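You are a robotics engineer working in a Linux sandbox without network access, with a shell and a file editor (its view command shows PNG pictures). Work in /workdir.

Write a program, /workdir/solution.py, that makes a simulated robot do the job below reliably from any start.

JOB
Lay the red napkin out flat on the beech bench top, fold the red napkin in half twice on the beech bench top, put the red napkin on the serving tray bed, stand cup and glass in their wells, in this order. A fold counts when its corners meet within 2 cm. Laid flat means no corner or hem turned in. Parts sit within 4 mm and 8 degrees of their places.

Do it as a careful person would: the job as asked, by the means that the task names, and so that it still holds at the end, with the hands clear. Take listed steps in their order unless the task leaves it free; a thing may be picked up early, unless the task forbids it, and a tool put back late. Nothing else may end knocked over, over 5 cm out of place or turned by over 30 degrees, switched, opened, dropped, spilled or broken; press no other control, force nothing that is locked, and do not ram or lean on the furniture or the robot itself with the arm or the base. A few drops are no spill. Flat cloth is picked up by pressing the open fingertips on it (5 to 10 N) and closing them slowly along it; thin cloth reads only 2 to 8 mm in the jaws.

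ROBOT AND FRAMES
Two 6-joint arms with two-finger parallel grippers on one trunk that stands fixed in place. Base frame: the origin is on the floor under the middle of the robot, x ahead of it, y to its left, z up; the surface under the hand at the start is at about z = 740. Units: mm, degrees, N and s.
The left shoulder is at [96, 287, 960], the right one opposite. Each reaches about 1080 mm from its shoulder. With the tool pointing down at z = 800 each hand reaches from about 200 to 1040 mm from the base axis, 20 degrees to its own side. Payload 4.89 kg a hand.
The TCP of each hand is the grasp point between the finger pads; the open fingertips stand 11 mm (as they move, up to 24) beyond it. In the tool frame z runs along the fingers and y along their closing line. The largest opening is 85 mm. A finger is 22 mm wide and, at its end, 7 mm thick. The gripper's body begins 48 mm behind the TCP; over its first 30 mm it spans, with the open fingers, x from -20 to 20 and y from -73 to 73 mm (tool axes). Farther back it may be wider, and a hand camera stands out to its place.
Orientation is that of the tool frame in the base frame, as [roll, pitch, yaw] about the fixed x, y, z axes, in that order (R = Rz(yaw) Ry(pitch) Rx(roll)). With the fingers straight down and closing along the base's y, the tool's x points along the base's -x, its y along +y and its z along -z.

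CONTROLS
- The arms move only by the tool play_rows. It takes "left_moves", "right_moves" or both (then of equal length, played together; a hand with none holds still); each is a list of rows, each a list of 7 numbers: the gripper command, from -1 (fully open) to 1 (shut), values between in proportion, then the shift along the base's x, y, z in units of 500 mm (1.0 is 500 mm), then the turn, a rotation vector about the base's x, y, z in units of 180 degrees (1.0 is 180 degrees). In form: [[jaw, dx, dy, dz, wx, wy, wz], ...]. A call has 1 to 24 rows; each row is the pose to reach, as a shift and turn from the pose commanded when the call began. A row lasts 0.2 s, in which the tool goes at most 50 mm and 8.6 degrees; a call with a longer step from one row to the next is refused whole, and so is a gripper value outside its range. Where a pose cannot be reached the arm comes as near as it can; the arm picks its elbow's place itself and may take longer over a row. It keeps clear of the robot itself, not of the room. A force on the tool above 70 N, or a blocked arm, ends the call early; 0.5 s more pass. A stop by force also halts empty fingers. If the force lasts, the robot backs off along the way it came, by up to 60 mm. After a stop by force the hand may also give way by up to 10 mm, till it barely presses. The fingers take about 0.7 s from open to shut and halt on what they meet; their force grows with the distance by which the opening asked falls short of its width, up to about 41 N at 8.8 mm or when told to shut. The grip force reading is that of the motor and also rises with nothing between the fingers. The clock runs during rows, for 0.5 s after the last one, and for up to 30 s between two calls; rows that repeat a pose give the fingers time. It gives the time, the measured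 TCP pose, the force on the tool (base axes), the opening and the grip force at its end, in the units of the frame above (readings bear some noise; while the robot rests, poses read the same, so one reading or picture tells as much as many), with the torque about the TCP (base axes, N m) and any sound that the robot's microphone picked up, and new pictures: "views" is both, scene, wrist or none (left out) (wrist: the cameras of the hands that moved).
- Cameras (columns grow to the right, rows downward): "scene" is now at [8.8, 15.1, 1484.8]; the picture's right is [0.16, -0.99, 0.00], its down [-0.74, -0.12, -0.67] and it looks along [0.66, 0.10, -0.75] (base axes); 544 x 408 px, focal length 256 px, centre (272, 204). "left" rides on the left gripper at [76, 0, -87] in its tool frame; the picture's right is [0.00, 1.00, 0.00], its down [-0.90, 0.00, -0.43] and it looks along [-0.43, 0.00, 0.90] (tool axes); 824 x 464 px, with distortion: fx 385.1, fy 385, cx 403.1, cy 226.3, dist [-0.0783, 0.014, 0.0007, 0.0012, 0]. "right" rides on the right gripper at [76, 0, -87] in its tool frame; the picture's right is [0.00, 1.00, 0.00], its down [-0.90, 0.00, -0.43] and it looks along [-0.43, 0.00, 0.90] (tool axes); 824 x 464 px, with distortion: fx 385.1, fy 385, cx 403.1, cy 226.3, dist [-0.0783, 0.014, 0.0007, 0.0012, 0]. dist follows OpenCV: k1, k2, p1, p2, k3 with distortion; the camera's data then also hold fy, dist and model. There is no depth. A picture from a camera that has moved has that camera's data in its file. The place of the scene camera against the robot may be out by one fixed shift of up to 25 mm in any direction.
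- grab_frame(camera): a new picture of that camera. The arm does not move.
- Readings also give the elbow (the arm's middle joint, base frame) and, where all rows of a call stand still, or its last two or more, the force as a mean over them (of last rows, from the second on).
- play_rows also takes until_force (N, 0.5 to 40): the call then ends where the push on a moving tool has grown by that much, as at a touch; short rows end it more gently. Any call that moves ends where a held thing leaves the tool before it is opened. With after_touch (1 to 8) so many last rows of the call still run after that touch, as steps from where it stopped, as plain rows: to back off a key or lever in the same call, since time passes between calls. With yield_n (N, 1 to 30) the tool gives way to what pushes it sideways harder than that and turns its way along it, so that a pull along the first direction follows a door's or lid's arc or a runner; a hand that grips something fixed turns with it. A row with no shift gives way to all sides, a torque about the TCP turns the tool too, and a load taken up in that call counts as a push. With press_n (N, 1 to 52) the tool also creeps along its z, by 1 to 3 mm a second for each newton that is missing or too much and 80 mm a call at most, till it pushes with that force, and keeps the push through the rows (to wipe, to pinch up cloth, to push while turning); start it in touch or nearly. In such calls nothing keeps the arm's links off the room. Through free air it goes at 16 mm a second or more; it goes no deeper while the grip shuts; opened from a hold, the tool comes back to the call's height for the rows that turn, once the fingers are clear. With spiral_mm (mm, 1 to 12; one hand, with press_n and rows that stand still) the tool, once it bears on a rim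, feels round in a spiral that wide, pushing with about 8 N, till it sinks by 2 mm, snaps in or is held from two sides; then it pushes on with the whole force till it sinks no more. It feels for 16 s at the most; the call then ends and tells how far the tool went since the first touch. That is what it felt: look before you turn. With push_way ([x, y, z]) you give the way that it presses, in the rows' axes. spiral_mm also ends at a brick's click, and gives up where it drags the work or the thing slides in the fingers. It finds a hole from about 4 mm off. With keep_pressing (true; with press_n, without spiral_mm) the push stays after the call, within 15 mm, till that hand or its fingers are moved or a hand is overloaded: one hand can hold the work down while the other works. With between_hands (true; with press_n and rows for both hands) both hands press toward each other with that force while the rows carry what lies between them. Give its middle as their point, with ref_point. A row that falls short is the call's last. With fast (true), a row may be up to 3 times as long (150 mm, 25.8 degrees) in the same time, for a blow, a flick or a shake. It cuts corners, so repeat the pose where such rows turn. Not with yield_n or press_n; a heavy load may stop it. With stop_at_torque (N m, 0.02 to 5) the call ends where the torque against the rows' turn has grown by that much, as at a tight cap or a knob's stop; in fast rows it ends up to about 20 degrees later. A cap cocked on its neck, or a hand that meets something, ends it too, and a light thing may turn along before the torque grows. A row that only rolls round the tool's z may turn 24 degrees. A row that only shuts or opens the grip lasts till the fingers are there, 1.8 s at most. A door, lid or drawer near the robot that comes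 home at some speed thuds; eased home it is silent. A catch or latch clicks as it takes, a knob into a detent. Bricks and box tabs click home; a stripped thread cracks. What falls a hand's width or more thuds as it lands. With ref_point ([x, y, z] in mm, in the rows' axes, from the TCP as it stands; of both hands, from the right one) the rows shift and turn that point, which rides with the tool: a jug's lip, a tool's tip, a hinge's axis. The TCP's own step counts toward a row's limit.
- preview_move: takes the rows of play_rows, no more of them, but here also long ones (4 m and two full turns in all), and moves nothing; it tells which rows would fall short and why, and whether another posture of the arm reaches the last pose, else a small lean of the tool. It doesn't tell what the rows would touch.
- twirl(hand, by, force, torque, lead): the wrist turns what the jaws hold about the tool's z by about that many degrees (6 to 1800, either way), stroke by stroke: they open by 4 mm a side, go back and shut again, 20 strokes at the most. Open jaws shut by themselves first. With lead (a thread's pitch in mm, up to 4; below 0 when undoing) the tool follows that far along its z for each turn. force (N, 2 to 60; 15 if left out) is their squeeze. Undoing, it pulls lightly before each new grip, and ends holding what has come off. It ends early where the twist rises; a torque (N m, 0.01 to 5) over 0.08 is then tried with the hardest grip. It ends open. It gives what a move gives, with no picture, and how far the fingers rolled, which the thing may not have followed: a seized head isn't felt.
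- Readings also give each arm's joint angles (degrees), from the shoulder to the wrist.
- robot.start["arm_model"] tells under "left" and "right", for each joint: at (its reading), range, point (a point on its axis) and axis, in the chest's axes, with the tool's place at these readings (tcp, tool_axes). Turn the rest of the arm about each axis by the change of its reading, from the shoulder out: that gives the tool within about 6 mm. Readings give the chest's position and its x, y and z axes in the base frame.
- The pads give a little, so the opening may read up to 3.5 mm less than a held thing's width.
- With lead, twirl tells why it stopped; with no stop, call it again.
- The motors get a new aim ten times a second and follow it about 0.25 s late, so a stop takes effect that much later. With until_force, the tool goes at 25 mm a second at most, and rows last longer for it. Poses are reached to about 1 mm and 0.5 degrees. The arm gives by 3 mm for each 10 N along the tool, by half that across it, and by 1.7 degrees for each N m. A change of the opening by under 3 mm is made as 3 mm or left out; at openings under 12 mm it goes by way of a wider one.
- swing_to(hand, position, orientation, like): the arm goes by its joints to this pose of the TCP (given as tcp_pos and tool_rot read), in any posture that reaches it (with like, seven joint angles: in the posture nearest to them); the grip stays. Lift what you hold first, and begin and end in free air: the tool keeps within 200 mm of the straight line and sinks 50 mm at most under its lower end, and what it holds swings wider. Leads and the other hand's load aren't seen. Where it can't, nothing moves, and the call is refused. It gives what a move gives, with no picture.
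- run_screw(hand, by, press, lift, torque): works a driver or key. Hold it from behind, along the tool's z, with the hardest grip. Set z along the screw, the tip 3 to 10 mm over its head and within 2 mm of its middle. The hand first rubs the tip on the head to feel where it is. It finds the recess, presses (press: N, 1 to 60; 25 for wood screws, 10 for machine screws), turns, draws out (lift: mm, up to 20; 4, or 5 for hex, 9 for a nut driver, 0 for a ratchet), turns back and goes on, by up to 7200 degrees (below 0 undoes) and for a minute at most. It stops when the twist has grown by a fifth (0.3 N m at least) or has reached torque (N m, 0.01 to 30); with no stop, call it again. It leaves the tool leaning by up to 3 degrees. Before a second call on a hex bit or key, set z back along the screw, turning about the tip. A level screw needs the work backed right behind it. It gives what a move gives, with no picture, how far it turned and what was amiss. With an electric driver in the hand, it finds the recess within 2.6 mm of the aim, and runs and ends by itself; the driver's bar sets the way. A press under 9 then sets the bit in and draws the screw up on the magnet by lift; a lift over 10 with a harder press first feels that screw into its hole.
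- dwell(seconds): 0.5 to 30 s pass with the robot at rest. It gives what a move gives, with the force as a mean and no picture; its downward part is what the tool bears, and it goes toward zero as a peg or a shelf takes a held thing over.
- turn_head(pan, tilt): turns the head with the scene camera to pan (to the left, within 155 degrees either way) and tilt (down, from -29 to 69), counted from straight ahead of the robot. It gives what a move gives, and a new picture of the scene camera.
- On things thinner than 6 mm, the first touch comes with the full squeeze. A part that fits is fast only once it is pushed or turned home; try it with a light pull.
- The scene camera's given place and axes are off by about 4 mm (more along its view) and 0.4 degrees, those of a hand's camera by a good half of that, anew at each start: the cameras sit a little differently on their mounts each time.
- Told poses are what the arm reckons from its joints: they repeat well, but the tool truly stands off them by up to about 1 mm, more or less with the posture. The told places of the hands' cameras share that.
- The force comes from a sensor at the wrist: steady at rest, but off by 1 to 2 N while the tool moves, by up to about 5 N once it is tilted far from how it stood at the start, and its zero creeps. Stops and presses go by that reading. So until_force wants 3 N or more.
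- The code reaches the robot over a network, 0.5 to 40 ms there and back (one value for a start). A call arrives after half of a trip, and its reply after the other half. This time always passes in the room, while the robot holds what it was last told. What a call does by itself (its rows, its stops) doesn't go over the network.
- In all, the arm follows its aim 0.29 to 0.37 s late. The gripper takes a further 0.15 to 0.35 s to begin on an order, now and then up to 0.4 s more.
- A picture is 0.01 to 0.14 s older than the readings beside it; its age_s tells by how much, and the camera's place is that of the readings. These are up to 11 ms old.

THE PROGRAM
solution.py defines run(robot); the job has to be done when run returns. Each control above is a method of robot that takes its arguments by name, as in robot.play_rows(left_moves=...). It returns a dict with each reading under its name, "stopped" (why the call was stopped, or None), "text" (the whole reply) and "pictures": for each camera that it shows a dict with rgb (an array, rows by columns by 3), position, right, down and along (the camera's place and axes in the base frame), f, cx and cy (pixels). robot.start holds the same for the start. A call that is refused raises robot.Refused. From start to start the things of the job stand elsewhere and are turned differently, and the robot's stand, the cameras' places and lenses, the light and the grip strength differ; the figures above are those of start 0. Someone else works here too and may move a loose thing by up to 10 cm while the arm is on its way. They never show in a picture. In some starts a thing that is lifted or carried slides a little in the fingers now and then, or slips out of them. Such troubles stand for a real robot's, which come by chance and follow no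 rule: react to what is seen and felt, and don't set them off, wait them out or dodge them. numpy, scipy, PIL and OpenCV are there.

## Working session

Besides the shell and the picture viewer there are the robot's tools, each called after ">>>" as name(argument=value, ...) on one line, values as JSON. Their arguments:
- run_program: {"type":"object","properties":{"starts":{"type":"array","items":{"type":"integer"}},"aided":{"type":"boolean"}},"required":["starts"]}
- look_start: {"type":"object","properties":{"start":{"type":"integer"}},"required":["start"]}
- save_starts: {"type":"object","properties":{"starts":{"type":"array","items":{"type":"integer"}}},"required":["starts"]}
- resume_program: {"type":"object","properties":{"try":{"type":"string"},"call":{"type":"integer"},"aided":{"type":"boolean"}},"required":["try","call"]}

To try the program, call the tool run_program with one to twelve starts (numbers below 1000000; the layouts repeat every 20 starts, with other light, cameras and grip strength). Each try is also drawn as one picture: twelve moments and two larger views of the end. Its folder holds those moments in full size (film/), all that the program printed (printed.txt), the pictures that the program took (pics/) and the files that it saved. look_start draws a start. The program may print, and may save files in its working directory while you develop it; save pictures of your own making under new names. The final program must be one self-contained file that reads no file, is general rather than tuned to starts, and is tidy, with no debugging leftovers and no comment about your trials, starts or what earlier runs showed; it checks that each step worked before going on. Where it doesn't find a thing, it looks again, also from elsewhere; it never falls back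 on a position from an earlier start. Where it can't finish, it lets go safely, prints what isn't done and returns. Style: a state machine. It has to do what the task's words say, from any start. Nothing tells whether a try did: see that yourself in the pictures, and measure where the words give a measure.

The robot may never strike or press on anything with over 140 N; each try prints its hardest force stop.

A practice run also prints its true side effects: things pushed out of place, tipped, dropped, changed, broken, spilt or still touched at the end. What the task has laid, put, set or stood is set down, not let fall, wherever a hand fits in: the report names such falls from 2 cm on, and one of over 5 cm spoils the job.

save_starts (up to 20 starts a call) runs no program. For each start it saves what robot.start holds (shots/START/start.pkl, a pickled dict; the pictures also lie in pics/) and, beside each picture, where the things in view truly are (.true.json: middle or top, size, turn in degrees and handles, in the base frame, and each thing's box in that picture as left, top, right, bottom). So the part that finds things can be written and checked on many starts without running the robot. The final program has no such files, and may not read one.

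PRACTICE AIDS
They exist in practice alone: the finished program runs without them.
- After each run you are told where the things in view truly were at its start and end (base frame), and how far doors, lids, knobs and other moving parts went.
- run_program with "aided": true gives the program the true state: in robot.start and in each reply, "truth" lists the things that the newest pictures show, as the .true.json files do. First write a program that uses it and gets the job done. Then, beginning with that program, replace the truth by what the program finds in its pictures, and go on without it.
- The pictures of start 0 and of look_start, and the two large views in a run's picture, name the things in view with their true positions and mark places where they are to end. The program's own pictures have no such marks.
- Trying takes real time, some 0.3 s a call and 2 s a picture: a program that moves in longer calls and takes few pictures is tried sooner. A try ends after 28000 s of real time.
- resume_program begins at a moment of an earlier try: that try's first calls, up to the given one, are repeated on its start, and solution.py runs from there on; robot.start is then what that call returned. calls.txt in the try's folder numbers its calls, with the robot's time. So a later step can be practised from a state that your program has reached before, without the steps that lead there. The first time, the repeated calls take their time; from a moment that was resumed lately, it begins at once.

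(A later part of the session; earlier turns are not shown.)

>>> run_program(starts=[2,3,4,5,7,9,15,16,19,22,27,29], aided=true)

```text
start 2: the program ran to its end; ended at 133 s after 67 calls; force stops 0; side effects: et napkin is still touched; picture: runs/054_start2/film.png
truly, at the start (base frame, mm): red napkin middle [814.0, -119.0, 747.0], its own corners [[817.0, 12.0, 741.0], [846.0, -202.0, 758.0], [851.0, -59.0, 759.0], [936.0, -163.0, 749.0]], 36% lying open; beech bench top top [830.0, 300.0, 740.0], turned 90.0 degrees; serving tray bed top [612.0, 644.0, 746.0], turned -169.0 degrees; serving tray middle [621.0, 603.0, 747.0], turned -169.0 degrees; orange demitasse cup middle [564.0, -126.0, 767.0], turned -101.0 degrees; small water glass middle [570.0, -237.0, 778.0], turned -16.0 degrees; almond cookie box middle [535.0, -370.0, 759.0], turned -3.0 degrees
truly, at the end (base frame, mm): red napkin middle [825.0, -112.0, 747.0], its own corners [[838.0, 27.0, 741.0], [860.0, -192.0, 758.0], [858.0, -56.0, 754.0], [928.0, -174.0, 744.0]], 33% lying open; serving tray bed top [612.0, 644.0, 746.0], turned -169.0 degrees; serving tray middle [621.0, 603.0, 747.0], turned -169.0 degrees; small water glass middle [856.0, 365.0, 778.0], turned -3.0 degrees; label feeder middle [805.0, -425.0, 777.0], turned -90.0 degrees; sugar cube box middle [658.0, -420.0, 755.0], turned -87.0 degrees; almond cookie box middle [535.0, -370.0, 759.0], turned -3.0 degrees
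truly, parts that move: brown carton left wall turns from 90 (shut) to 0 (open) degrees: 2 at the start, 2 to 2 on the way, 2 at the end; brown carton left bottom flap turns from 90 (shut) to 0 (open) degrees: 0 at the start, 0 to 0 on the way, 0 at the end; brown carton left top flap turns from 90 (shut) to 0 (open) degrees: 0 at the start, 0 to 0 on the way, 0 at the end; brown carton front bottom flap turns from 90 (shut) to 0 (open) degrees: 0 at the start, 0 to 0 on the way, 0 at the end; brown carton front top flap turns from 90 (shut) to 0 (open) degrees: 0 at the start, 0 to 0 on the way, 0 at the end

start 3: the program ran to its end; ended at 122 s after 63 calls; force stops 0; side effects: et napkin is still touched; picture: runs/054_start3/film.png
truly, at the start (base frame, mm): red napkin middle [781.0, -219.0, 747.0], its own corners [[744.0, -96.0, 741.0], [825.0, -270.0, 756.0], [796.0, -175.0, 753.0], [909.0, -223.0, 749.0]], 36% lying open; beech bench top top [780.0, 250.0, 740.0], turned 90.0 degrees; serving tray bed top [683.0, 289.0, 746.0], turned 36.0 degrees; serving tray middle [659.0, 323.0, 747.0], turned 36.0 degrees; orange demitasse cup middle [471.0, -141.0, 767.0], turned -118.0 degrees; small water glass middle [535.0, -236.0, 778.0], turned -12.0 degrees; almond cookie box middle [485.0, -420.0, 759.0], turned -3.0 degrees; sugar cube box middle [608.0, -470.0, 755.0], turned -87.0 degrees; shipping label middle [725.0, -475.0, 815.0], turned -90.0 degrees; ground coffee pack middle [485.0, -515.0, 760.0], turned 2.0 degrees
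truly, at the end (base frame, mm): red napkin middle [789.0, -209.0, 747.0], its own corners [[762.0, -78.0, 741.0], [835.0, -255.0, 757.0], [798.0, -163.0, 750.0], [905.0, -235.0, 750.0]], 32% lying open; serving tray middle [659.0, 323.0, 747.0], turned 36.0 degrees; orange demitasse cup middle [443.0, 474.0, 767.0], turned -73.0 degrees; small water glass middle [595.0, 584.0, 778.0], turned 39.0 degrees; label feeder middle [755.0, -475.0, 777.0], turned -90.0 degrees; sugar cube box middle [608.0, -470.0, 755.0], turned -87.0 degrees; almond cookie box middle [485.0, -420.0, 759.0], turned -3.0 degrees
truly, parts that move: brown carton left wall turns from 90 (shut) to 0 (open) degrees: 2 at the start, 2 to 2 on the way, 2 at the end; brown carton left bottom flap turns from 90 (shut) to 0 (open) degrees: 0 at the start, 0 to 0 on the way, 0 at the end; brown carton left top flap turns from 90 (shut) to 0 (open) degrees: 0 at the start, 0 to 0 on the way, 0 at the end; brown carton front bottom flap turns from 90 (shut) to 0 (open) degrees: 0 at the start, 0 to 0 on the way, 0 at the end

start 4: the program crashed; ended at 112 s after 59 calls; force stops 0; side effects: none; picture: runs/054_start4/film.png
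truly, at the start (base frame, mm): red napkin middle [834.0, -132.0, 747.0], its own corners [[769.0, -12.0, 741.0], [893.0, -176.0, 755.0], [840.0, -86.0, 752.0], [960.0, -114.0, 749.0]], 36% lying open; beech bench top top [830.0, 300.0, 740.0], turned 90.0 degrees; serving tray bed top [685.0, 521.0, 746.0], turned 163.0 degrees; serving tray middle [673.0, 481.0, 747.0], turned 163.0 degrees; orange demitasse cup middle [550.0, -47.0, 767.0], turned 2.0 degrees; small water glass middle [626.0, -195.0, 778.0], turned 71.0 degrees; almond cookie box middle [535.0, -370.0, 759.0], turned -3.0 degrees; shipping label middle [775.0, -425.0, 815.0], turned -90.0 degrees; sugar cube box middle [658.0, -420.0, 755.0], turned -87.0 degrees
truly, at the end (base frame, mm): red napkin middle [834.0, -132.0, 747.0], its own corners [[769.0, -12.0, 741.0], [893.0, -176.0, 755.0], [840.0, -86.0, 752.0], [960.0, -114.0, 749.0]], 36% lying open; beech bench top top [830.0, 300.0, 740.0], turned 90.0 degrees; serving tray bed top [685.0, 521.0, 746.0], turned 163.0 degrees; serving tray middle [673.0, 481.0, 747.0], turned 163.0 degrees; orange demitasse cup middle [494.0, 684.0, 767.0], turned 61.0 degrees; small water glass middle [858.0, 392.0, 778.0], turned 92.0 degrees; ground coffee pack middle [535.0, -465.0, 760.0], turned 2.0 degrees; almond cookie box middle [535.0, -370.0, 759.0], turned -3.0 degrees; brown carton left bottom flap middle [518.0, -615.0, 748.0], turned to 0.0 degrees (shut 90.0, open 0.0); brown carton front bottom flap middle [514.0, -645.0, 742.0], turned to 0.0 degrees (shut 90.0, open 0.0); brown carton left wall middle [600.0, -615.0, 748.0], turned to 2.0 degrees (shut 90.0, open 0.0); sugar cube box middle [658.0, -420.0, 755.0], turned -87.0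 degrees; brown carton middle [600.0, -645.0, 742.0], turned -90.0 degrees; brown carton left top flap middle [682.0, -615.0, 748.0], turned to 0.0 degrees (shut 90.0, open 0.0); shipping label middle [775.0, -425.0, 815.0], turned -90.0 degrees
truly, parts that move: brown carton left wall turns from 90 (shut) to 0 (open) degrees: 2 at the start, 2 to 2 on the way, 2 at the end; brown carton left top flap turns from 90 (shut) to 0 (open) degrees: 0 at the start, 0 to 0 on the way, 0 at the end; brown carton left bottom flap turns from 90 (shut) to 0 (open) degrees: 0 at the start, 0 to 0 on the way, 0 at the end; brown carton front top flap turns from 90 (shut) to 0 (open) degrees: 0 at the start, 0 to 0 on the way, 0 at the end; brown carton front bottom flap turns from 90 (shut) to 0 (open) degrees: 0 at the start, 0 to 0 on the way, 0 at the end
Traceback (most recent call last):
  File "solution.py", line 1703, in run
    V.update(variant()); Exp(robot).run()
                         ~~~~~~~~~~~~~~^^
  File "solution.py", line 1682, in run
    try: self.experiment()
         ~~~~~~~~~~~~~~~^^
  File "solution.py", line 1705, in experiment
    self.quick(); st=self.inspect
    ~~~~~~~~~~^^
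  File "solution.py", line 1675, in quick
    self.hands.travel({k:at_height(p,HOVER) for k,p in g.items()},gap=40)
                                                       ^
UnboundLocalError: cannot access local variable 'g' where it is not associated with a value

start 5: the program ran to its end; ended at 136 s after 66 calls; force stops 0; side effects: et napkin is still touched; picture: runs/054_start5/film.png
truly, at the start (base frame, mm): red napkin middle [772.0, -211.0, 748.0], its own corners [[718.0, -84.0, 741.0], [820.0, -265.0, 754.0], [783.0, -164.0, 754.0], [899.0, -204.0, 749.0]], 36% lying open; beech bench top top [780.0, 250.0, 740.0], turned 90.0 degrees; serving tray bed top [693.0, 411.0, 746.0], turned 174.0 degrees; serving tray middle [689.0, 369.0, 747.0], turned 174.0 degrees; orange demitasse cup middle [476.0, -78.0, 767.0], turned -5.0 degrees; small water glass middle [536.0, -266.0, 778.0], turned 125.0 degrees; almond cookie box middle [485.0, -420.0, 759.0], turned -3.0 degrees; sugar cube box middle [608.0, -470.0, 755.0], turned -87.0 degrees; shipping label middle [725.0, -475.0, 815.0], turned -90.0 degrees; ground coffee pack middle [485.0, -515.0, 760.0], turned 2.0 degrees
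truly, at the end (base frame, mm): red napkin middle [781.0, -201.0, 747.0], its own corners [[727.0, -65.0, 741.0], [830.0, -251.0, 754.0], [793.0, -147.0, 758.0], [897.0, -215.0, 749.0]], 33% lying open; serving tray middle [689.0, 369.0, 747.0], turned 174.0 degrees; orange demitasse cup middle [433.0, 459.0, 767.0], turned 31.0 degrees; small water glass middle [442.0, 614.0, 778.0], turned -174.0 degrees; label feeder middle [755.0, -475.0, 777.0], turned -90.0 degrees; sugar cube box middle [608.0, -470.0, 755.0], turned -87.0 degrees; almond cookie box middle [485.0, -420.0, 759.0], turned -3.0 degrees
truly, parts that move: brown carton left wall turns from 90 (shut) to 0 (open) degrees: 2 at the start, 2 to 2 on the way, 2 at the end; brown carton left top flap turns from 90 (shut) to 0 (open) degrees: 0 at the start, 0 to 0 on the way, 0 at the end; brown carton front top flap turns from 90 (shut) to 0 (open) degrees: 0 at the start, 0 to 0 on the way, 0 at the end; brown carton left bottom flap turns from 90 (shut) to 0 (open) degrees: 0 at the start, 0 to 0 on the way, 0 at the end; brown carton front bottom flap turns from 90 (shut) to 0 (open) degrees: 0 at the start, 0 to 0 on the way, 0 at the end

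start 7: the program ran to its end; ended at 132 s after 64 calls; force stops 0; side effects: et napkin is still touched; picture: runs/054_start7/film.png
truly, at the start (base frame, mm): red napkin middle [707.0, -158.0, 747.0], its own corners [[662.0, -32.0, 741.0], [749.0, -212.0, 755.0], [719.0, -112.0, 753.0], [834.0, -154.0, 749.0]], 36% lying open; beech bench top top [730.0, 300.0, 740.0], turned 90.0 degrees; serving tray bed top [534.0, 625.0, 746.0], turned -159.0 degrees; serving tray middle [549.0, 585.0, 747.0], turned -159.0 degrees; orange demitasse cup middle [480.0, -55.0, 767.0], turned 96.0 degrees; small water glass middle [496.0, -167.0, 778.0], turned -69.0 degrees; almond cookie box middle [435.0, -370.0, 759.0], turned -3.0 degrees
truly, at the end (base frame, mm): red napkin middle [718.0, -147.0, 748.0], its own corners [[671.0, -12.0, 741.0], [762.0, -195.0, 758.0], [728.0, -99.0, 753.0], [833.0, -165.0, 744.0]], 33% lying open; serving tray bed top [534.0, 625.0, 746.0], turned -159.0 degrees; serving tray middle [549.0, 585.0, 747.0], turned -159.0 degrees; small water glass middle [818.0, 661.0, 778.0], turned -23.0 degrees; label feeder middle [705.0, -425.0, 777.0], turned -90.0 degrees; sugar cube box middle [558.0, -420.0, 755.0], turned -87.0 degrees; almond cookie box middle [435.0, -370.0, 759.0], turned -3.0 degrees
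truly, parts that move: brown carton left wall turns from 90 (shut) to 0 (open) degrees: 2 at the start, 2 to 2 on the way, 2 at the end; brown carton left top flap turns from 90 (shut) to 0 (open) degrees: 0 at the start, 0 to 0 on the way, 0 at the end; brown carton left bottom flap turns from 90 (shut) to 0 (open) degrees: 0 at the start, 0 to 0 on the way, 0 at the end; brown carton front bottom flap turns from 90 (shut) to 0 (open) degrees: 0 at the start, 0 to 0 on the way, 0 at the end

start 9: the program ran to its end; ended at 131 s after 64 calls; force stops 0; side effects: et napkin is still touched; picture: runs/054_start9/film.png
truly, at the start (base frame, mm): red napkin middle [718.0, -240.0, 748.0], its own corners [[676.0, -117.0, 741.0], [771.0, -291.0, 758.0], [730.0, -193.0, 755.0], [845.0, -234.0, 749.0]], 36% lying open; beech bench top top [730.0, 200.0, 740.0], turned 90.0 degrees; serving tray bed top [629.0, 534.0, 746.0], turned 112.0 degrees; serving tray middle [590.0, 518.0, 747.0], turned 112.0 degrees; orange demitasse cup middle [486.0, -177.0, 767.0], turned 161.0 degrees; small water glass middle [481.0, -285.0, 778.0], turned 95.0 degrees; almond cookie box middle [435.0, -470.0, 759.0], turned -3.0 degrees; shipping label middle [675.0, -525.0, 815.0], turned -90.0 degrees
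truly, at the end (base frame, mm): red napkin middle [727.0, -230.0, 747.0], its own corners [[687.0, -98.0, 741.0], [781.0, -275.0, 760.0], [739.0, -183.0, 751.0], [843.0, -248.0, 744.0]], 33% lying open; serving tray bed top [629.0, 534.0, 746.0], turned 112.0 degrees; serving tray middle [590.0, 518.0, 747.0], turned 112.0 degrees; orange demitasse cup middle [852.0, 540.0, 767.0], turned -161.0 degrees; small water glass middle [844.0, 386.0, 778.0], turned 123.0 degrees; label feeder middle [705.0, -525.0, 777.0], turned -90.0 degrees; sugar cube box middle [558.0, -520.0, 755.0], turned -87.0 degrees; almond cookie box middle [435.0, -470.0, 759.0], turned -3.0 degrees
truly, parts that move: brown carton left wall turns from 90 (shut) to 0 (open) degrees: 2 at the start, 2 to 2 on the way, 2 at the end; brown carton left top flap turns from 90 (shut) to 0 (open) degrees: 0 at the start, 0 to 0 on the way, 0 at the end; brown carton front top flap turns from 90 (shut) to 0 (open) degrees: 0 at the start, 0 to 0 on the way, 0 at the end; brown carton left bottom flap turns from 90 (shut) to 0 (open) degrees: 0 at the start, 0 to 0 on the way, 0 at the end; brown carton front bottom flap turns from 90 (shut) to 0 (open) degrees: 0 at the start, 0 to 0 on the way, 0 at the end

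start 15: the program ran to its end; ended at 381 s after 160 calls; force stops 0; side effects: none; picture: runs/054_start15/film.png
truly, at the start (base frame, mm): red napkin middle [725.0, -241.0, 747.0], its own corners [[712.0, -112.0, 741.0], [769.0, -323.0, 750.0], [748.0, -198.0, 753.0], [849.0, -269.0, 749.0]], 36% lying open; beech bench top top [730.0, 200.0, 740.0], turned 90.0 degrees; serving tray bed top [582.0, 340.0, 746.0], turned -117.0 degrees; serving tray middle [619.0, 321.0, 747.0], turned -117.0 degrees; orange demitasse cup middle [498.0, -223.0, 767.0], turned 155.0 degrees; small water glass middle [484.0, -314.0, 778.0], turned 81.0 degrees; shipping label middle [675.0, -525.0, 815.0], turned -90.0 degrees; almond cookie box middle [435.0, -470.0, 759.0], turned -3.0 degrees; sugar cube box middle [558.0, -520.0, 755.0], turned -87.0 degrees; label feeder middle [705.0, -525.0, 777.0], turned -90.0 degrees
truly, at the end (base frame, mm): red napkin middle [536.0, -85.0, 745.0], its own corners [[637.0, -153.0, 741.0], [604.0, -145.0, 740.0], [628.0, -177.0, 741.0], [631.0, -153.0, 744.0]], 28% lying open; beech bench top top [730.0, 200.0, 740.0], turned 90.0 degrees; serving tray bed top [582.0, 340.0, 746.0], turned -117.0 degrees; serving tray middle [619.0, 321.0, 747.0], turned -117.0 degrees; orange demitasse cup middle [854.0, 474.0, 767.0], turned -167.0 degrees; small water glass middle [755.0, 592.0, 778.0], turned 140.0 degrees; almond cookie box middle [435.0, -470.0, 759.0], turned -3.0 degrees; sugar cube box middle [558.0, -520.0, 755.0], turned -87.0 degrees; shipping label middle [675.0, -525.0, 815.0], turned -90.0 degrees; ground coffee pack middle [435.0, -565.0, 760.0], turned 2.0 degrees
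truly, parts that move: brown carton left wall turns from 90 (shut) to 0 (open) degrees: 2 at the start, 2 to 2 on the way, 2 at the end; brown carton left bottom flap turns from 90 (shut) to 0 (open) degrees: 0 at the start, 0 to 0 on the way, 0 at the end; brown carton left top flap turns from 90 (shut) to 0 (open) degrees: 0 at the start, 0 to 0 on the way, 0 at the end; brown carton front bottom flap turns from 90 (shut) to 0 (open) degrees: 0 at the start, 0 to 0 on the way, 0 at the end; brown carton front top flap turns from 90 (shut) to 0 (open) degrees: 0 at the start, 0 to 0 on the way, 0 at the end

start 16: the program ran to its end; ended at 171 s after 97 calls; force stops 0; side effects: et napkin is still touched; picture: runs/054_start16/film.png
truly, at the start (base frame, mm): red napkin middle [840.0, -196.0, 748.0], its own corners [[816.0, -68.0, 741.0], [881.0, -241.0, 753.0], [856.0, -153.0, 754.0], [968.0, -208.0, 749.0]], 36% lying open; beech bench top top [830.0, 250.0, 740.0], turned 90.0 degrees; serving tray bed top [727.0, 410.0, 746.0], turned 126.0 degrees; serving tray middle [693.0, 386.0, 747.0], turned 126.0 degrees; orange demitasse cup middle [600.0, -145.0, 767.0], turned -139.0 degrees; small water glass middle [557.0, -263.0, 778.0], turned 22.0 degrees; shipping label middle [775.0, -475.0, 815.0], turned -90.0 degrees; almond cookie box middle [535.0, -420.0, 759.0], turned -3.0 degrees; sugar cube box middle [658.0, -470.0, 755.0], turned -87.0 degrees; label feeder middle [805.0, -475.0, 777.0], turned -90.0 degrees; ground coffee pack middle [535.0, -515.0, 760.0], turned 2.0 degrees
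truly, at the end (base frame, mm): red napkin middle [852.0, -188.0, 748.0], its own corners [[831.0, -55.0, 741.0], [898.0, -230.0, 747.0], [872.0, -140.0, 761.0], [961.0, -216.0, 754.0]], 32% lying open; serving tray middle [693.0, 386.0, 747.0], turned 126.0 degrees; orange demitasse cup middle [494.0, 587.0, 767.0], turned -89.0 degrees; small water glass middle [643.0, 643.0, 778.0], turned 77.0 degrees; sugar cube box middle [658.0, -470.0, 755.0], turned -87.0 degrees; almond cookie box middle [535.0, -420.0, 759.0], turned -3.0 degrees
truly, parts that move: brown carton left wall turns from 90 (shut) to 0 (open) degrees: 2 at the start, 2 to 2 on the way, 2 at the end; brown carton left bottom flap turns from 90 (shut) to 0 (open) degrees: 0 at the start, 0 to 0 on the way, 0 at the end; brown carton left top flap turns from 90 (shut) to 0 (open) degrees: 0 at the start, 0 to 0 on the way, 0 at the end; brown carton front bottom flap turns from 90 (shut) to 0 (open) degrees: 0 at the start, 0 to 0 on the way, 0 at the end

start 19: the program ran to its end; ended at 132 s after 64 calls; force stops 0; side effects: et napkin is still touched; picture: runs/054_start19/film.png
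truly, at the start (base frame, mm): red napkin middle [793.0, -150.0, 748.0], its own corners [[752.0, -7.0, 741.0], [834.0, -216.0, 757.0], [812.0, -105.0, 753.0], [921.0, -167.0, 749.0]], 37% lying open; beech bench top top [830.0, 250.0, 740.0], turned 90.0 degrees; serving tray bed top [775.0, 448.0, 746.0], turned 0.0 degrees; serving tray middle [775.0, 490.0, 747.0], turned 0.0 degrees; orange demitasse cup middle [547.0, -92.0, 767.0], turned -88.0 degrees; small water glass middle [574.0, -212.0, 778.0], turned -49.0 degrees; almond cookie box middle [535.0, -420.0, 759.0], turned -3.0 degrees
truly, at the end (base frame, mm): red napkin middle [804.0, -143.0, 747.0], its own corners [[765.0, 11.0, 741.0], [848.0, -206.0, 758.0], [822.0, -89.0, 759.0], [916.0, -178.0, 750.0]], 34% lying open; serving tray middle [775.0, 490.0, 747.0], turned 0.0 degrees; orange demitasse cup middle [546.0, 649.0, 767.0], turned -38.0 degrees; small water glass middle [494.0, 493.0, 778.0], turned -5.0 degrees; label feeder middle [805.0, -475.0, 777.0], turned -90.0 degrees; sugar cube box middle [658.0, -470.0, 755.0], turned -87.0 degrees; almond cookie box middle [535.0, -420.0, 759.0], turned -3.0 degrees
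truly, parts that move: brown carton left wall turns from 90 (shut) to 0 (open) degrees: 2 at the start, 2 to 2 on the way, 2 at the end; brown carton left bottom flap turns from 90 (shut) to 0 (open) degrees: 0 at the start, 0 to 0 on the way, 0 at the end; brown carton left top flap turns from 90 (shut) to 0 (open) degrees: 0 at the start, 0 to 0 on the way, 0 at the end; brown carton front bottom flap turns from 90 (shut) to 0 (open) degrees: 0 at the start, 0 to 0 on the way, 0 at the end

start 22: the program ran to its end; ended at 132 s after 64 calls; force stops 0; side effects: et napkin is still touched; picture: runs/054_start22/film.png
truly, at the start (base frame, mm): red napkin middle [814.0, -119.0, 747.0], its own corners [[817.0, 12.0, 741.0], [846.0, -202.0, 758.0], [851.0, -59.0, 759.0], [936.0, -163.0, 749.0]], 36% lying open; beech bench top top [830.0, 300.0, 740.0], turned 90.0 degrees; serving tray bed top [612.0, 644.0, 746.0], turned -169.0 degrees; serving tray middle [621.0, 603.0, 747.0], turned -169.0 degrees; orange demitasse cup middle [564.0, -126.0, 767.0], turned -101.0 degrees; small water glass middle [570.0, -237.0, 778.0], turned -16.0 degrees; almond cookie box middle [535.0, -370.0, 759.0], turned -3.0 degrees; sugar cube box middle [658.0, -420.0, 755.0], turned -87.0 degrees; ground coffee pack middle [535.0, -465.0, 760.0], turned 2.0 degrees; shipping label middle [775.0, -425.0, 815.0], turned -90.0 degrees; label feeder middle [805.0, -425.0, 777.0], turned -90.0 degrees
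truly, at the end (base frame, mm): red napkin middle [825.0, -112.0, 747.0], its own corners [[838.0, 27.0, 741.0], [860.0, -191.0, 759.0], [860.0, -56.0, 755.0], [929.0, -173.0, 745.0]], 33% lying open; serving tray bed top [612.0, 644.0, 746.0], turned -169.0 degrees; serving tray middle [621.0, 603.0, 747.0], turned -169.0 degrees; small water glass middle [854.0, 362.0, 778.0], turned 7.0 degrees; label feeder middle [805.0, -425.0, 777.0], turned -90.0 degrees; sugar cube box middle [658.0, -420.0, 755.0], turned -87.0 degrees; almond cookie box middle [535.0, -370.0, 759.0], turned -3.0 degrees
truly, parts that move: brown carton left wall turns from 90 (shut) to 0 (open) degrees: 2 at the start, 2 to 2 on the way, 2 at the end; brown carton left bottom flap turns from 90 (shut) to 0 (open) degrees: 0 at the start, 0 to 0 on the way, 0 at the end; brown carton left top flap turns from 90 (shut) to 0 (open) degrees: 0 at the start, 0 to 0 on the way, 0 at the end; brown carton front bottom flap turns from 90 (shut) to 0 (open) degrees: 0 at the start, 0 to 0 on the way, 0 at the end; brown carton front top flap turns from 90 (shut) to 0 (open) degrees: 0 at the start, 0 to 0 on the way, 0 at the end

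start 27: the program ran to its end; ended at 132 s after 64 calls; force stops 0; side effects: et napkin is still touched; picture: runs/054_start27/film.png
truly, at the start (base frame, mm): red napkin middle [707.0, -158.0, 747.0], its own corners [[662.0, -32.0, 741.0], [749.0, -212.0, 755.0], [719.0, -112.0, 753.0], [834.0, -154.0, 749.0]], 36% lying open; beech bench top top [730.0, 300.0, 740.0], turned 90.0 degrees; serving tray bed top [534.0, 625.0, 746.0], turned -159.0 degrees; serving tray middle [549.0, 585.0, 747.0], turned -159.0 degrees; orange demitasse cup middle [480.0, -55.0, 767.0], turned 96.0 degrees; small water glass middle [496.0, -167.0, 778.0], turned -69.0 degrees; shipping label middle [675.0, -425.0, 815.0], turned -90.0 degrees; almond cookie box middle [435.0, -370.0, 759.0], turned -3.0 degrees; sugar cube box middle [558.0, -420.0, 755.0], turned -87.0 degrees; label feeder middle [705.0, -425.0, 777.0], turned -90.0 degrees
truly, at the end (base frame, mm): red napkin middle [718.0, -148.0, 748.0], its own corners [[670.0, -11.0, 741.0], [762.0, -196.0, 758.0], [730.0, -101.0, 755.0], [830.0, -165.0, 747.0]], 32% lying open; serving tray bed top [534.0, 625.0, 746.0], turned -159.0 degrees; serving tray middle [549.0, 585.0, 747.0], turned -159.0 degrees; small water glass middle [817.0, 666.0, 778.0], turned -23.0 degrees; label feeder middle [705.0, -425.0, 777.0], turned -90.0 degrees; sugar cube box middle [558.0, -420.0, 755.0], turned -87.0 degrees; almond cookie box middle [435.0, -370.0, 759.0], turned -3.0 degrees
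truly, parts that move: brown carton left wall turns from 90 (shut) to 0 (open) degrees: 2 at the start, 2 to 2 on the way, 2 at the end; brown carton left top flap turns from 90 (shut) to 0 (open) degrees: 0 at the start, 0 to 0 on the way, 0 at the end; brown carton left bottom flap turns from 90 (shut) to 0 (open) degrees: 0 at the start, 0 to 0 on the way, 0 at the end; brown carton front bottom flap turns from 90 (shut) to 0 (open) degrees: 0 at the start, 0 to 0 on the way, 0 at the end; brown carton front top flap turns from 90 (shut) to 0 (open) degrees: 0 at the start, 0 to 0 on the way, 0 at the end

start 29: the program ran to its end; ended at 511 s after 321 calls; force stops 0; side effects: none; picture: runs/054_start29/film.png
truly, at the start (base frame, mm): red napkin middle [718.0, -240.0, 748.0], its own corners [[676.0, -117.0, 741.0], [771.0, -291.0, 758.0], [730.0, -192.0, 755.0], [845.0, -234.0, 749.0]], 36% lying open; beech bench top top [730.0, 200.0, 740.0], turned 90.0 degrees; serving tray bed top [629.0, 534.0, 746.0], turned 112.0 degrees; serving tray middle [590.0, 518.0, 747.0], turned 112.0 degrees; orange demitasse cup middle [486.0, -177.0, 767.0], turned 161.0 degrees; small water glass middle [481.0, -284.0, 778.0], turned 95.0 degrees; almond cookie box middle [435.0, -470.0, 759.0], turned -3.0 degrees; shipping label middle [675.0, -525.0, 815.0], turned -90.0 degrees; sugar cube box middle [558.0, -520.0, 755.0], turned -87.0 degrees; label feeder middle [705.0, -525.0, 777.0], turned -90.0 degrees
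truly, at the end (base frame, mm): red napkin middle [718.0, -240.0, 748.0], its own corners [[676.0, -117.0, 741.0], [771.0, -291.0, 758.0], [730.0, -192.0, 755.0], [845.0, -234.0, 749.0]], 36% lying open; beech bench top top [730.0, 200.0, 740.0], turned 90.0 degrees; serving tray middle [590.0, 518.0, 747.0], turned 112.0 degrees; orange demitasse cup middle [862.0, 413.0, 767.0], turned -169.0 degrees; small water glass middle [402.0, 321.0, 778.0], turned 131.0 degrees; almond cookie box middle [435.0, -470.0, 759.0], turned -3.0 degrees; ground coffee pack middle [435.0, -565.0, 760.0], turned 2.0 degrees; sugar cube box middle [558.0, -520.0, 755.0], turned -87.0 degrees; shipping label middle [675.0, -525.0, 815.0], turned -90.0 degrees; brown carton left bottom flap middle [418.0, -715.0, 748.0], turned to 0.0 degrees (shut 90.0, open 0.0); label feeder middle [705.0, -525.0, 777.0], turned -90.0 degrees; brown carton left wall middle [500.0, -715.0, 748.0], turned to 2.0 degrees (shut 90.0, open 0.0); brown carton front bottom flap middle [414.0, -745.0, 742.0], turned to 0.0 degrees (shut 90.0, open 0.0); brown carton left top flap middle [583.0, -715.0, 748.0], turned to 0.0 degrees (shut 90.0, open 0.0); brown carton middle [500.0, -745.0, 742.0], turned -90.0 degrees
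truly, parts that move: brown carton left wall turns from 90 (shut) to 0 (open) degrees: 2 at the start, 2 to 2 on the way, 2 at the end; brown carton left bottom flap turns from 90 (shut) to 0 (open) degrees: 0 at the start, 0 to 0 on the way, 0 at the end; brown carton left top flap turns from 90 (shut) to 0 (open) degrees: 0 at the start, 0 to 0 on the way, 0 at the end; brown carton front bottom flap turns from 90 (shut) to 0 (open) degrees: 0 at the start, 0 to 0 on the way, 0 at the end
```

```bash
cd /workdir; ls; wc -l src/*.py; cat build.sh; ls runs | tail -15
```

```text
__pycache__
build.sh
dev
pics
runs
shots
solution.py
src
start0
   334 src/a_motion.py
   415 src/b_vision.py
   175 src/c_plan.py
   364 src/d_skills.py
    29 src/dev.py
   334 src/e_job.py
    52 src/x_base.py
    21 src/x_c1.py
    34 src/x_common.py
    17 src/x_f1.py
    11 src/x_f2.py
     8 src/x_f3.py
    19 src/x_f4.py
     4 src/x_f5.py
    18 src/x_f6.py
    17 src/x_g1.py
    16 src/x_g2.py
    15 src/x_g3.py
    17 src/x_i1.py
    36 src/x_m1.py
    15 src/x_p1.py
    15 src/x_p2.py
    21 src/x_s1.py
    21 src/x_z1.py
  2008 total
#!/bin/sh
cd /workdir/src
if [ "$1" = final ]; then cat head.py a_motion.py b_vision.py c_plan.py d_skills.py e_job.py | grep -v '#dev$' > ../solution.py
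else cat a_motion.py dev.py b_vision.py c_plan.py d_skills.py e_job.py $1 > ../solution.py; fi
python3 -m py_compile ../solution.py
053_start6
053_start8
053_start9
054_start15
054_start16
054_start19
054_start2
054_start22
054_start27
054_start29
054_start3
054_start4
054_start5
054_start7
054_start9
```

```bash
cd /workdir; cat src/a_motion.py
```

```text
import collections
import contextlib
import itertools

import cv2
import numpy as np
from scipy import ndimage, optimize
from scipy.spatial.distance import cdist
from scipy.spatial.transform import Rotation

HANDS = ("left", "right")
SIDE = {"left": 1, "right": -1}
BENCH_Z = 740.0
TIP = 24.0          # from the TCP to the ends of the shut fingers
OPEN = 85.0
NAPKIN = 350.0      # the length of its hems
HOVER = 60.0        # from where the fingers come down on cloth
UP = np.array([0.0, 0.0, 1.0])


class Setback(Exception):
    """A step did not work; the state machine looks again and decides anew."""


# ------------------------------------------------------------------ geometry

def unit(v):
    v = np.asarray(v, float)
    return v / max(np.linalg.norm(v), 1e-9)


def norm(v):
    return float(np.linalg.norm(v))


def bearing(v):
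    return float(np.degrees(np.arctan2(v[1], v[0])))


def heading(degrees):
    return np.array([np.cos(np.radians(degrees)), np.sin(np.radians(degrees))])


def left_of(v):
    return np.array([-v[1], v[0]])


def wrap(degrees, period=360.0):
    return (degrees + period / 2) % period - period / 2


def other(hand):
    return HANDS[hand == "left"]


def pose(xy, height, yaw, lean=(0.0, 0.0)):
    """A hand's pose: where the shut fingertips are (height over the bench), the way its
    camera faces (the jaws close across it), and the degrees the fingertips swing along x and y."""
    return np.array([xy[0], xy[1], BENCH_Z + height, yaw, lean[0], lean[1]], float)


def shifted(p, xy=(0.0, 0.0), up=0.0):
    return p + [xy[0], xy[1], up, 0, 0, 0]


def at_height(p, height):
    return shifted(p, up=BENCH_Z + height - p[2])


def height_of(p):
    return p[2] - BENCH_Z


def middle_of(poses):
    return np.mean([p[:2] for p in poses.values()], axis=0)


def turned(v, degrees):
    c, s = heading(degrees)
    return c * v + s * left_of(v)


def tool_axes(p):
    c, s = heading(p[3])
    upright = np.array([[-c, -s, 0.0], [-s, c, 0.0], [0.0, 0.0, -1.0]])
    return cv2.Rodrigues(np.radians([p[5], -p[4], 0.0]))[0] @ upright


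# ------------------------------------------------------------------ the arms' shape

class Arm:
    """Where the links of one arm stand for a pose of its hand."""
    UPPER, FORE, OFFSET, WRIST, TOOL = 425.0, 392.0, 134.0, 100.0, 242.0
    SILL_Z, SILL_DEPTH = 960.0, 65.0
    walls = np.array([np.inf, np.inf])      # behind the bench and to its left, once it has been seen

    def __init__(self, hand, p):
        self.side, self.p, self.axes = SIDE[hand], p, tool_axes(p)
        self.base = self.base_of(hand)
        z = self.axes[:, 2]
        self.wrist = p[:3] - (TIP + self.TOOL) * z
        out = (self.wrist - self.base)[:2]
        self.azimuth = bearing(out) + self.side * np.degrees(
            np.arcsin(min(1.0, self.OFFSET / norm(out))))
        c, s = heading(self.azimuth)
        self.ahead, self.across = np.array([c, s, 0.0]), np.array([-s, c, 0.0])
        self.knuckle = unit([-z[2] * c, -z[2] * s, z[0] * c + z[1] * s])
        end = self.wrist - self.WRIST * self.knuckle - self.base
        self.span = np.array([end @ self.ahead, end[2]])
        roll = bearing([-self.axes[:, 0] @ self.knuckle, self.axes[:, 1] @ -self.knuckle])
        self.roll = p[3] - self.azimuth + wrap(roll - p[3] + self.azimuth)

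    @staticmethod
    def base_of(hand):
        return np.array([60.0, 420.0 * SIDE[hand], 960.0])

    def spare_reach(self):
        return min(self.UPPER + self.FORE - 8 - norm(self.span), self.span[0] - 190)

    def is_possible(self):
        x, y, z = self.axes[2]
        lowest = min(80 * x - 125 * z - 20 * abs(y) - 32, -80 * z - 52 * abs(y) - 20)
        return (self.spare_reach() >= 0 and abs(self.roll) <= 171 and height_of(self.p) + lowest > 16
                and self.clears_walls())

    def clears_walls(self):
        if np.all(self.wrist[:2] < self.walls - 330):
            return True
        centres, radii = self.spheres()
        room = self.walls - centres[:, :2] - radii[:, None]
        room[np.abs(centres[:, 2] - self.SILL_Z) < radii + 45, 1] -= self.SILL_DEPTH
        return room.min() > 15

    def spheres(self):
        """Centres and radii of balls that together cover the forearm, wrist, gripper and camera."""
        x, y, z = self.axes.T
        d = min(norm(self.span), self.UPPER + self.FORE)
        rise = bearing(self.span) + np.degrees(np.arccos(np.clip(
            (d * d + self.UPPER ** 2 - self.FORE ** 2) / (2 * d * self.UPPER), -1, 1)))
        c, s = heading(rise)
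        elbow = self.base + self.UPPER * (c * self.ahead + s * UP)
        inward = -self.side * self.across
        end = self.base + self.span[0] * self.ahead + self.span[1] * UP
        joint, tip = end + self.OFFSET * inward, self.p[:3]
        rods = [(elbow, elbow + 150 * inward, 60, 4), (elbow, end, 46, 10),
                (end - 25 * inward, joint, 44, 5), (joint - 25 * self.knuckle, self.wrist, 44, 4),
                (self.wrist - 25 * z, tip - 115 * z, 44, 6),
                (tip - 80 * z - 52 * y, tip - 80 * z + 52 * y, 24, 4),
                (tip - 40 * z - 35 * y, tip - 40 * z + 35 * y, 18, 3),
                (tip - 125 * z + 80 * x - 20 * y, tip - 125 * z + 80 * x + 20 * y, 32, 2)]
        centres = [a + (b - a) * np.linspace(0, 1, n)[:, None] for a, b, _, n in rods]
        return np.vstack(centres), np.concatenate([[r] * n for _, _, r, n in rods])


def clearance(left, right):
    (a, ra), (b, rb) = Arm("left", left).spheres(), Arm("right", right).spheres()
    return float((cdist(a, b) - ra[:, None] - rb).min())


def room_beside(hand, p, poses):
    """The clearance between the arms with this hand at p and the other one where poses has it."""
    return clearance(**{**poses, hand: p})


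def within_reach(hand, p, most=40.0):
    """The pose itself, or with the fingers swung as far as the arm needs to get there and keep off the wall."""
    swings = np.arange(0.0, most + 1, 4.0)[:, None]
    outward = p + swings * np.r_[0, 0, 0, 0, unit(p[:2] - Arm.base_of(hand)[:2])]
    p = next((q for q in outward if Arm(hand, q).spare_reach() >= 6), p)
    return next((q for q in p + swings * [0, 0, 0, 0, 0, 1] if Arm(hand, q).clears_walls()), p)


def nearest_yaw(hand, p, period=360.0, prefer=None):
    """The same grip, turned by whole periods so that the wrist stays within its range."""
    middle = Arm(hand, p).azimuth
    yaws = [y for y in p[3] + period * np.arange(-8, 9) if abs(y - middle) <= 162]
    prefer = middle if prefer is None else prefer
    q = p.copy()
    q[3] = min(yaws, key=lambda y: abs(y - prefer)) if yaws else middle + wrap(p[3] - middle)
    return q


def looking_down(xy, height, yaw, back=12.0):
    """The pose that holds the hand's camera at this height over xy, with the fingers swung back out of its view."""
    p = pose(xy, height, yaw, -back * heading(yaw))
    p[:3] -= tool_axes(p) @ [76.0, 0.0, -87.0 - TIP]
    return p


# ------------------------------------------------------------------ moving

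class Hands:
    """Moves both hands along straight legs, after checking reach and the room between the arms."""
    ROOM, TRAVEL_HEIGHT = 15.0, 120.0
    REST = {h: pose((430, 480 * SIDE[h]), 320, 0) for h in HANDS}

    def __init__(self, robot):
        self.robot, self.reading = robot, dict(robot.start)
        self.jaw = {h: min(self.gap(h), OPEN) if self.gap(h) > 12 else 0.0 for h in HANDS}
        self.holding = {h: None for h in HANDS}
        self.mounting = {h: np.zeros(4) for h in HANDS}

    def call(self, control, **arguments):
        try:
            reply = getattr(self.robot, control)(**arguments)
        except self.robot.Refused as refusal:
            raise Setback(f"refused: {refusal}") from None
        self.reading.update(reply)
        return reply

    def gap(self, hand):
        return self.reading[hand + "_finger_gap"]

    def force(self, hand):
        return np.array(self.reading[hand + "_force"], float)

    def pose(self, hand):
        axes = Rotation.from_euler("xyz", self.reading[hand + "_tool_rot"], degrees=True).as_matrix()
        z = axes[:, 2]
        lean = unit(z[:2]) * np.degrees(np.arccos(np.clip(-z[2], -1, 1)))
        upright = cv2.Rodrigues(np.radians([-lean[1], lean[0], 0.0]))[0] @ axes
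        p = np.r_[self.reading[hand + "_tcp_pos"] + TIP * z, bearing(-upright[:, 0]), lean]
        arm = Arm(hand, p)
        p[3] += wrap(arm.roll) - arm.roll
        return p

    def poses(self):
        return {h: self.pose(h) for h in HANDS}

    def picture(self, hand):
        picture = Picture(self.call("grab_frame", camera=hand)["pictures"][hand], self.mounting[hand])
        picture.hide_fingers(self.gap(hand))
        picture.hide_arm(Arm(other(hand), self.pose(other(hand))))
        return picture

    @staticmethod
    def rows(start, ways, step):
        """For each hand the poses, row by row, that lead from start through its waypoints."""
        rows, last = {h: [] for h in ways}, dict(start)
        for goals in zip(*ways.values()):
            changes = {h: goal - last[h] for h, goal in zip(ways, goals)}
            count = int(np.ceil(max(max((norm(c[:3]) + 0.42 * norm(c[4:])) / step,
                                        (abs(c[3]) + norm(c[4:])) / 7.5, 1) for c in changes.values())))
            for h, change in changes.items():
                rows[h] += [last[h] + change * k / count for k in range(1, count + 1)]
                last[h] = rows[h][-1]
        return rows

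    @classmethod
    def is_free(cls, start, ways, step=45.0):
        rows = cls.rows(start, ways, step)
        least = min(cls.ROOM, clearance(start["left"], start["right"]) - 1)
        for poses in zip(*rows.values()):
            now = {**start, **dict(zip(rows, poses))}
            if not all(Arm(h, now[h]).is_possible() for h in rows):
                return False
            if clearance(now["left"], now["right"]) < least:
                return False
        return True

    def play(self, rows, gaps, **options):
        """Plays rows of poses and openings; tells whether a touch ended them."""
        total = len(next(iter(rows.values())))
        for first in range(0, total, 24):
            moves = {}
            for h in rows:
                now = self.pose(h)
                axes = tool_axes(now)
                moves[h + "_moves"] = []
                for p, gap in zip(rows[h][first:first + 24], gaps[h][first:first + 24]):
                    goal = tool_axes(p)
                    shift = (p[:3] - TIP * goal[:, 2]) - (now[:3] - TIP * axes[:, 2])
                    turn = Rotation.from_matrix(goal @ axes.T).as_rotvec()
                    moves[h + "_moves"].append([1 - 2 * gap / OPEN, *shift / 500, *turn / np.pi])
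                    self.jaw[h] = gap
            reply = self.call("play_rows", **moves, **options)
            if reply["stopped"] and "until_force" in options:
                return True
            if reply["stopped"]:
                raise Setback(f"stopped: {reply['stopped']}")
            if any(norm(self.pose(h)[:2] - rows[h][:first + 24][-1][:2]) > 15 for h in rows):
                raise Setback("a hand fell short of its aim")
        return False

    def move(self, ways, step=42.0, gap=None, **options):
        """Takes each hand named in ways through its list of poses."""
        start = self.poses()
        if not self.is_free(start, ways):
            log('NOT FREE', start, ways)  #dev
            raise Setback("the way is out of reach or too near the other arm")
        rows = self.rows(start, ways, step)
        gaps = {h: [self.jaw[h] if gap is None else gap] * len(rows[h]) for h in rows}
        return self.play(rows, gaps, **options)

    def overhead(self, hand, first, last, bend):
        """Up, across and down; with a bend, the arm swings round at its first or its last reach."""
        ends = [at_height(p, max(height_of(p), self.TRAVEL_HEIGHT)) for p in (first, last)]
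        if bend is not None:
            base, via = Arm.base_of(hand)[:2], np.mean(ends, axis=0)
            via[:2] = base + norm(ends[bend][:2] - base) * unit(ends[1 - bend][:2] - base)
            ends.insert(1, via)
        return [within_reach(hand, p) for p in ends] + [last]

    def route(self, goals, start=None):
        """The moves that take empty hands to their goals, high over the bench; None if there are none."""
        start = start or self.poses()
        idle = {h: self.REST[h] for h in HANDS if h not in goals and not self.holding[h]}
        rests = {h: self.REST[h] for h in goals}
        singly = [{h: goal} for h, goal in goals.items()]
        orders = [[goals], [{**goals, **idle}], [idle, goals], singly, singly[::-1],
                  [{**rests, **idle}, goals], [rests, *singly], [rests, *singly[::-1]]]
        for bend, order in itertools.product((None, 0, 1), orders):
            now, moves = dict(start), []
            for stage in filter(None, order):
                moves.append({h: self.overhead(h, now[h], goal, bend) for h, goal in stage.items()})
                if not self.is_free(now, moves[-1]):
                    break
                now.update(stage)
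            else:
                return moves
        return None

    def travel(self, goals, gap=OPEN):
        moves = self.route(goals)
        if moves is None:
            log('NO ROUTE', self.poses(), goals)  #dev
            raise Setback("no free way for the hands")
        for ways in moves:
            self.move(ways, step=48.0, gap=gap)

    def grip(self, hands, openings, **options):
        """Runs the jaws through these openings where the hands stand."""
        return self.play({h: [self.pose(h)] * len(openings) for h in hands},
                         {h: list(openings) for h in hands}, **options)
```

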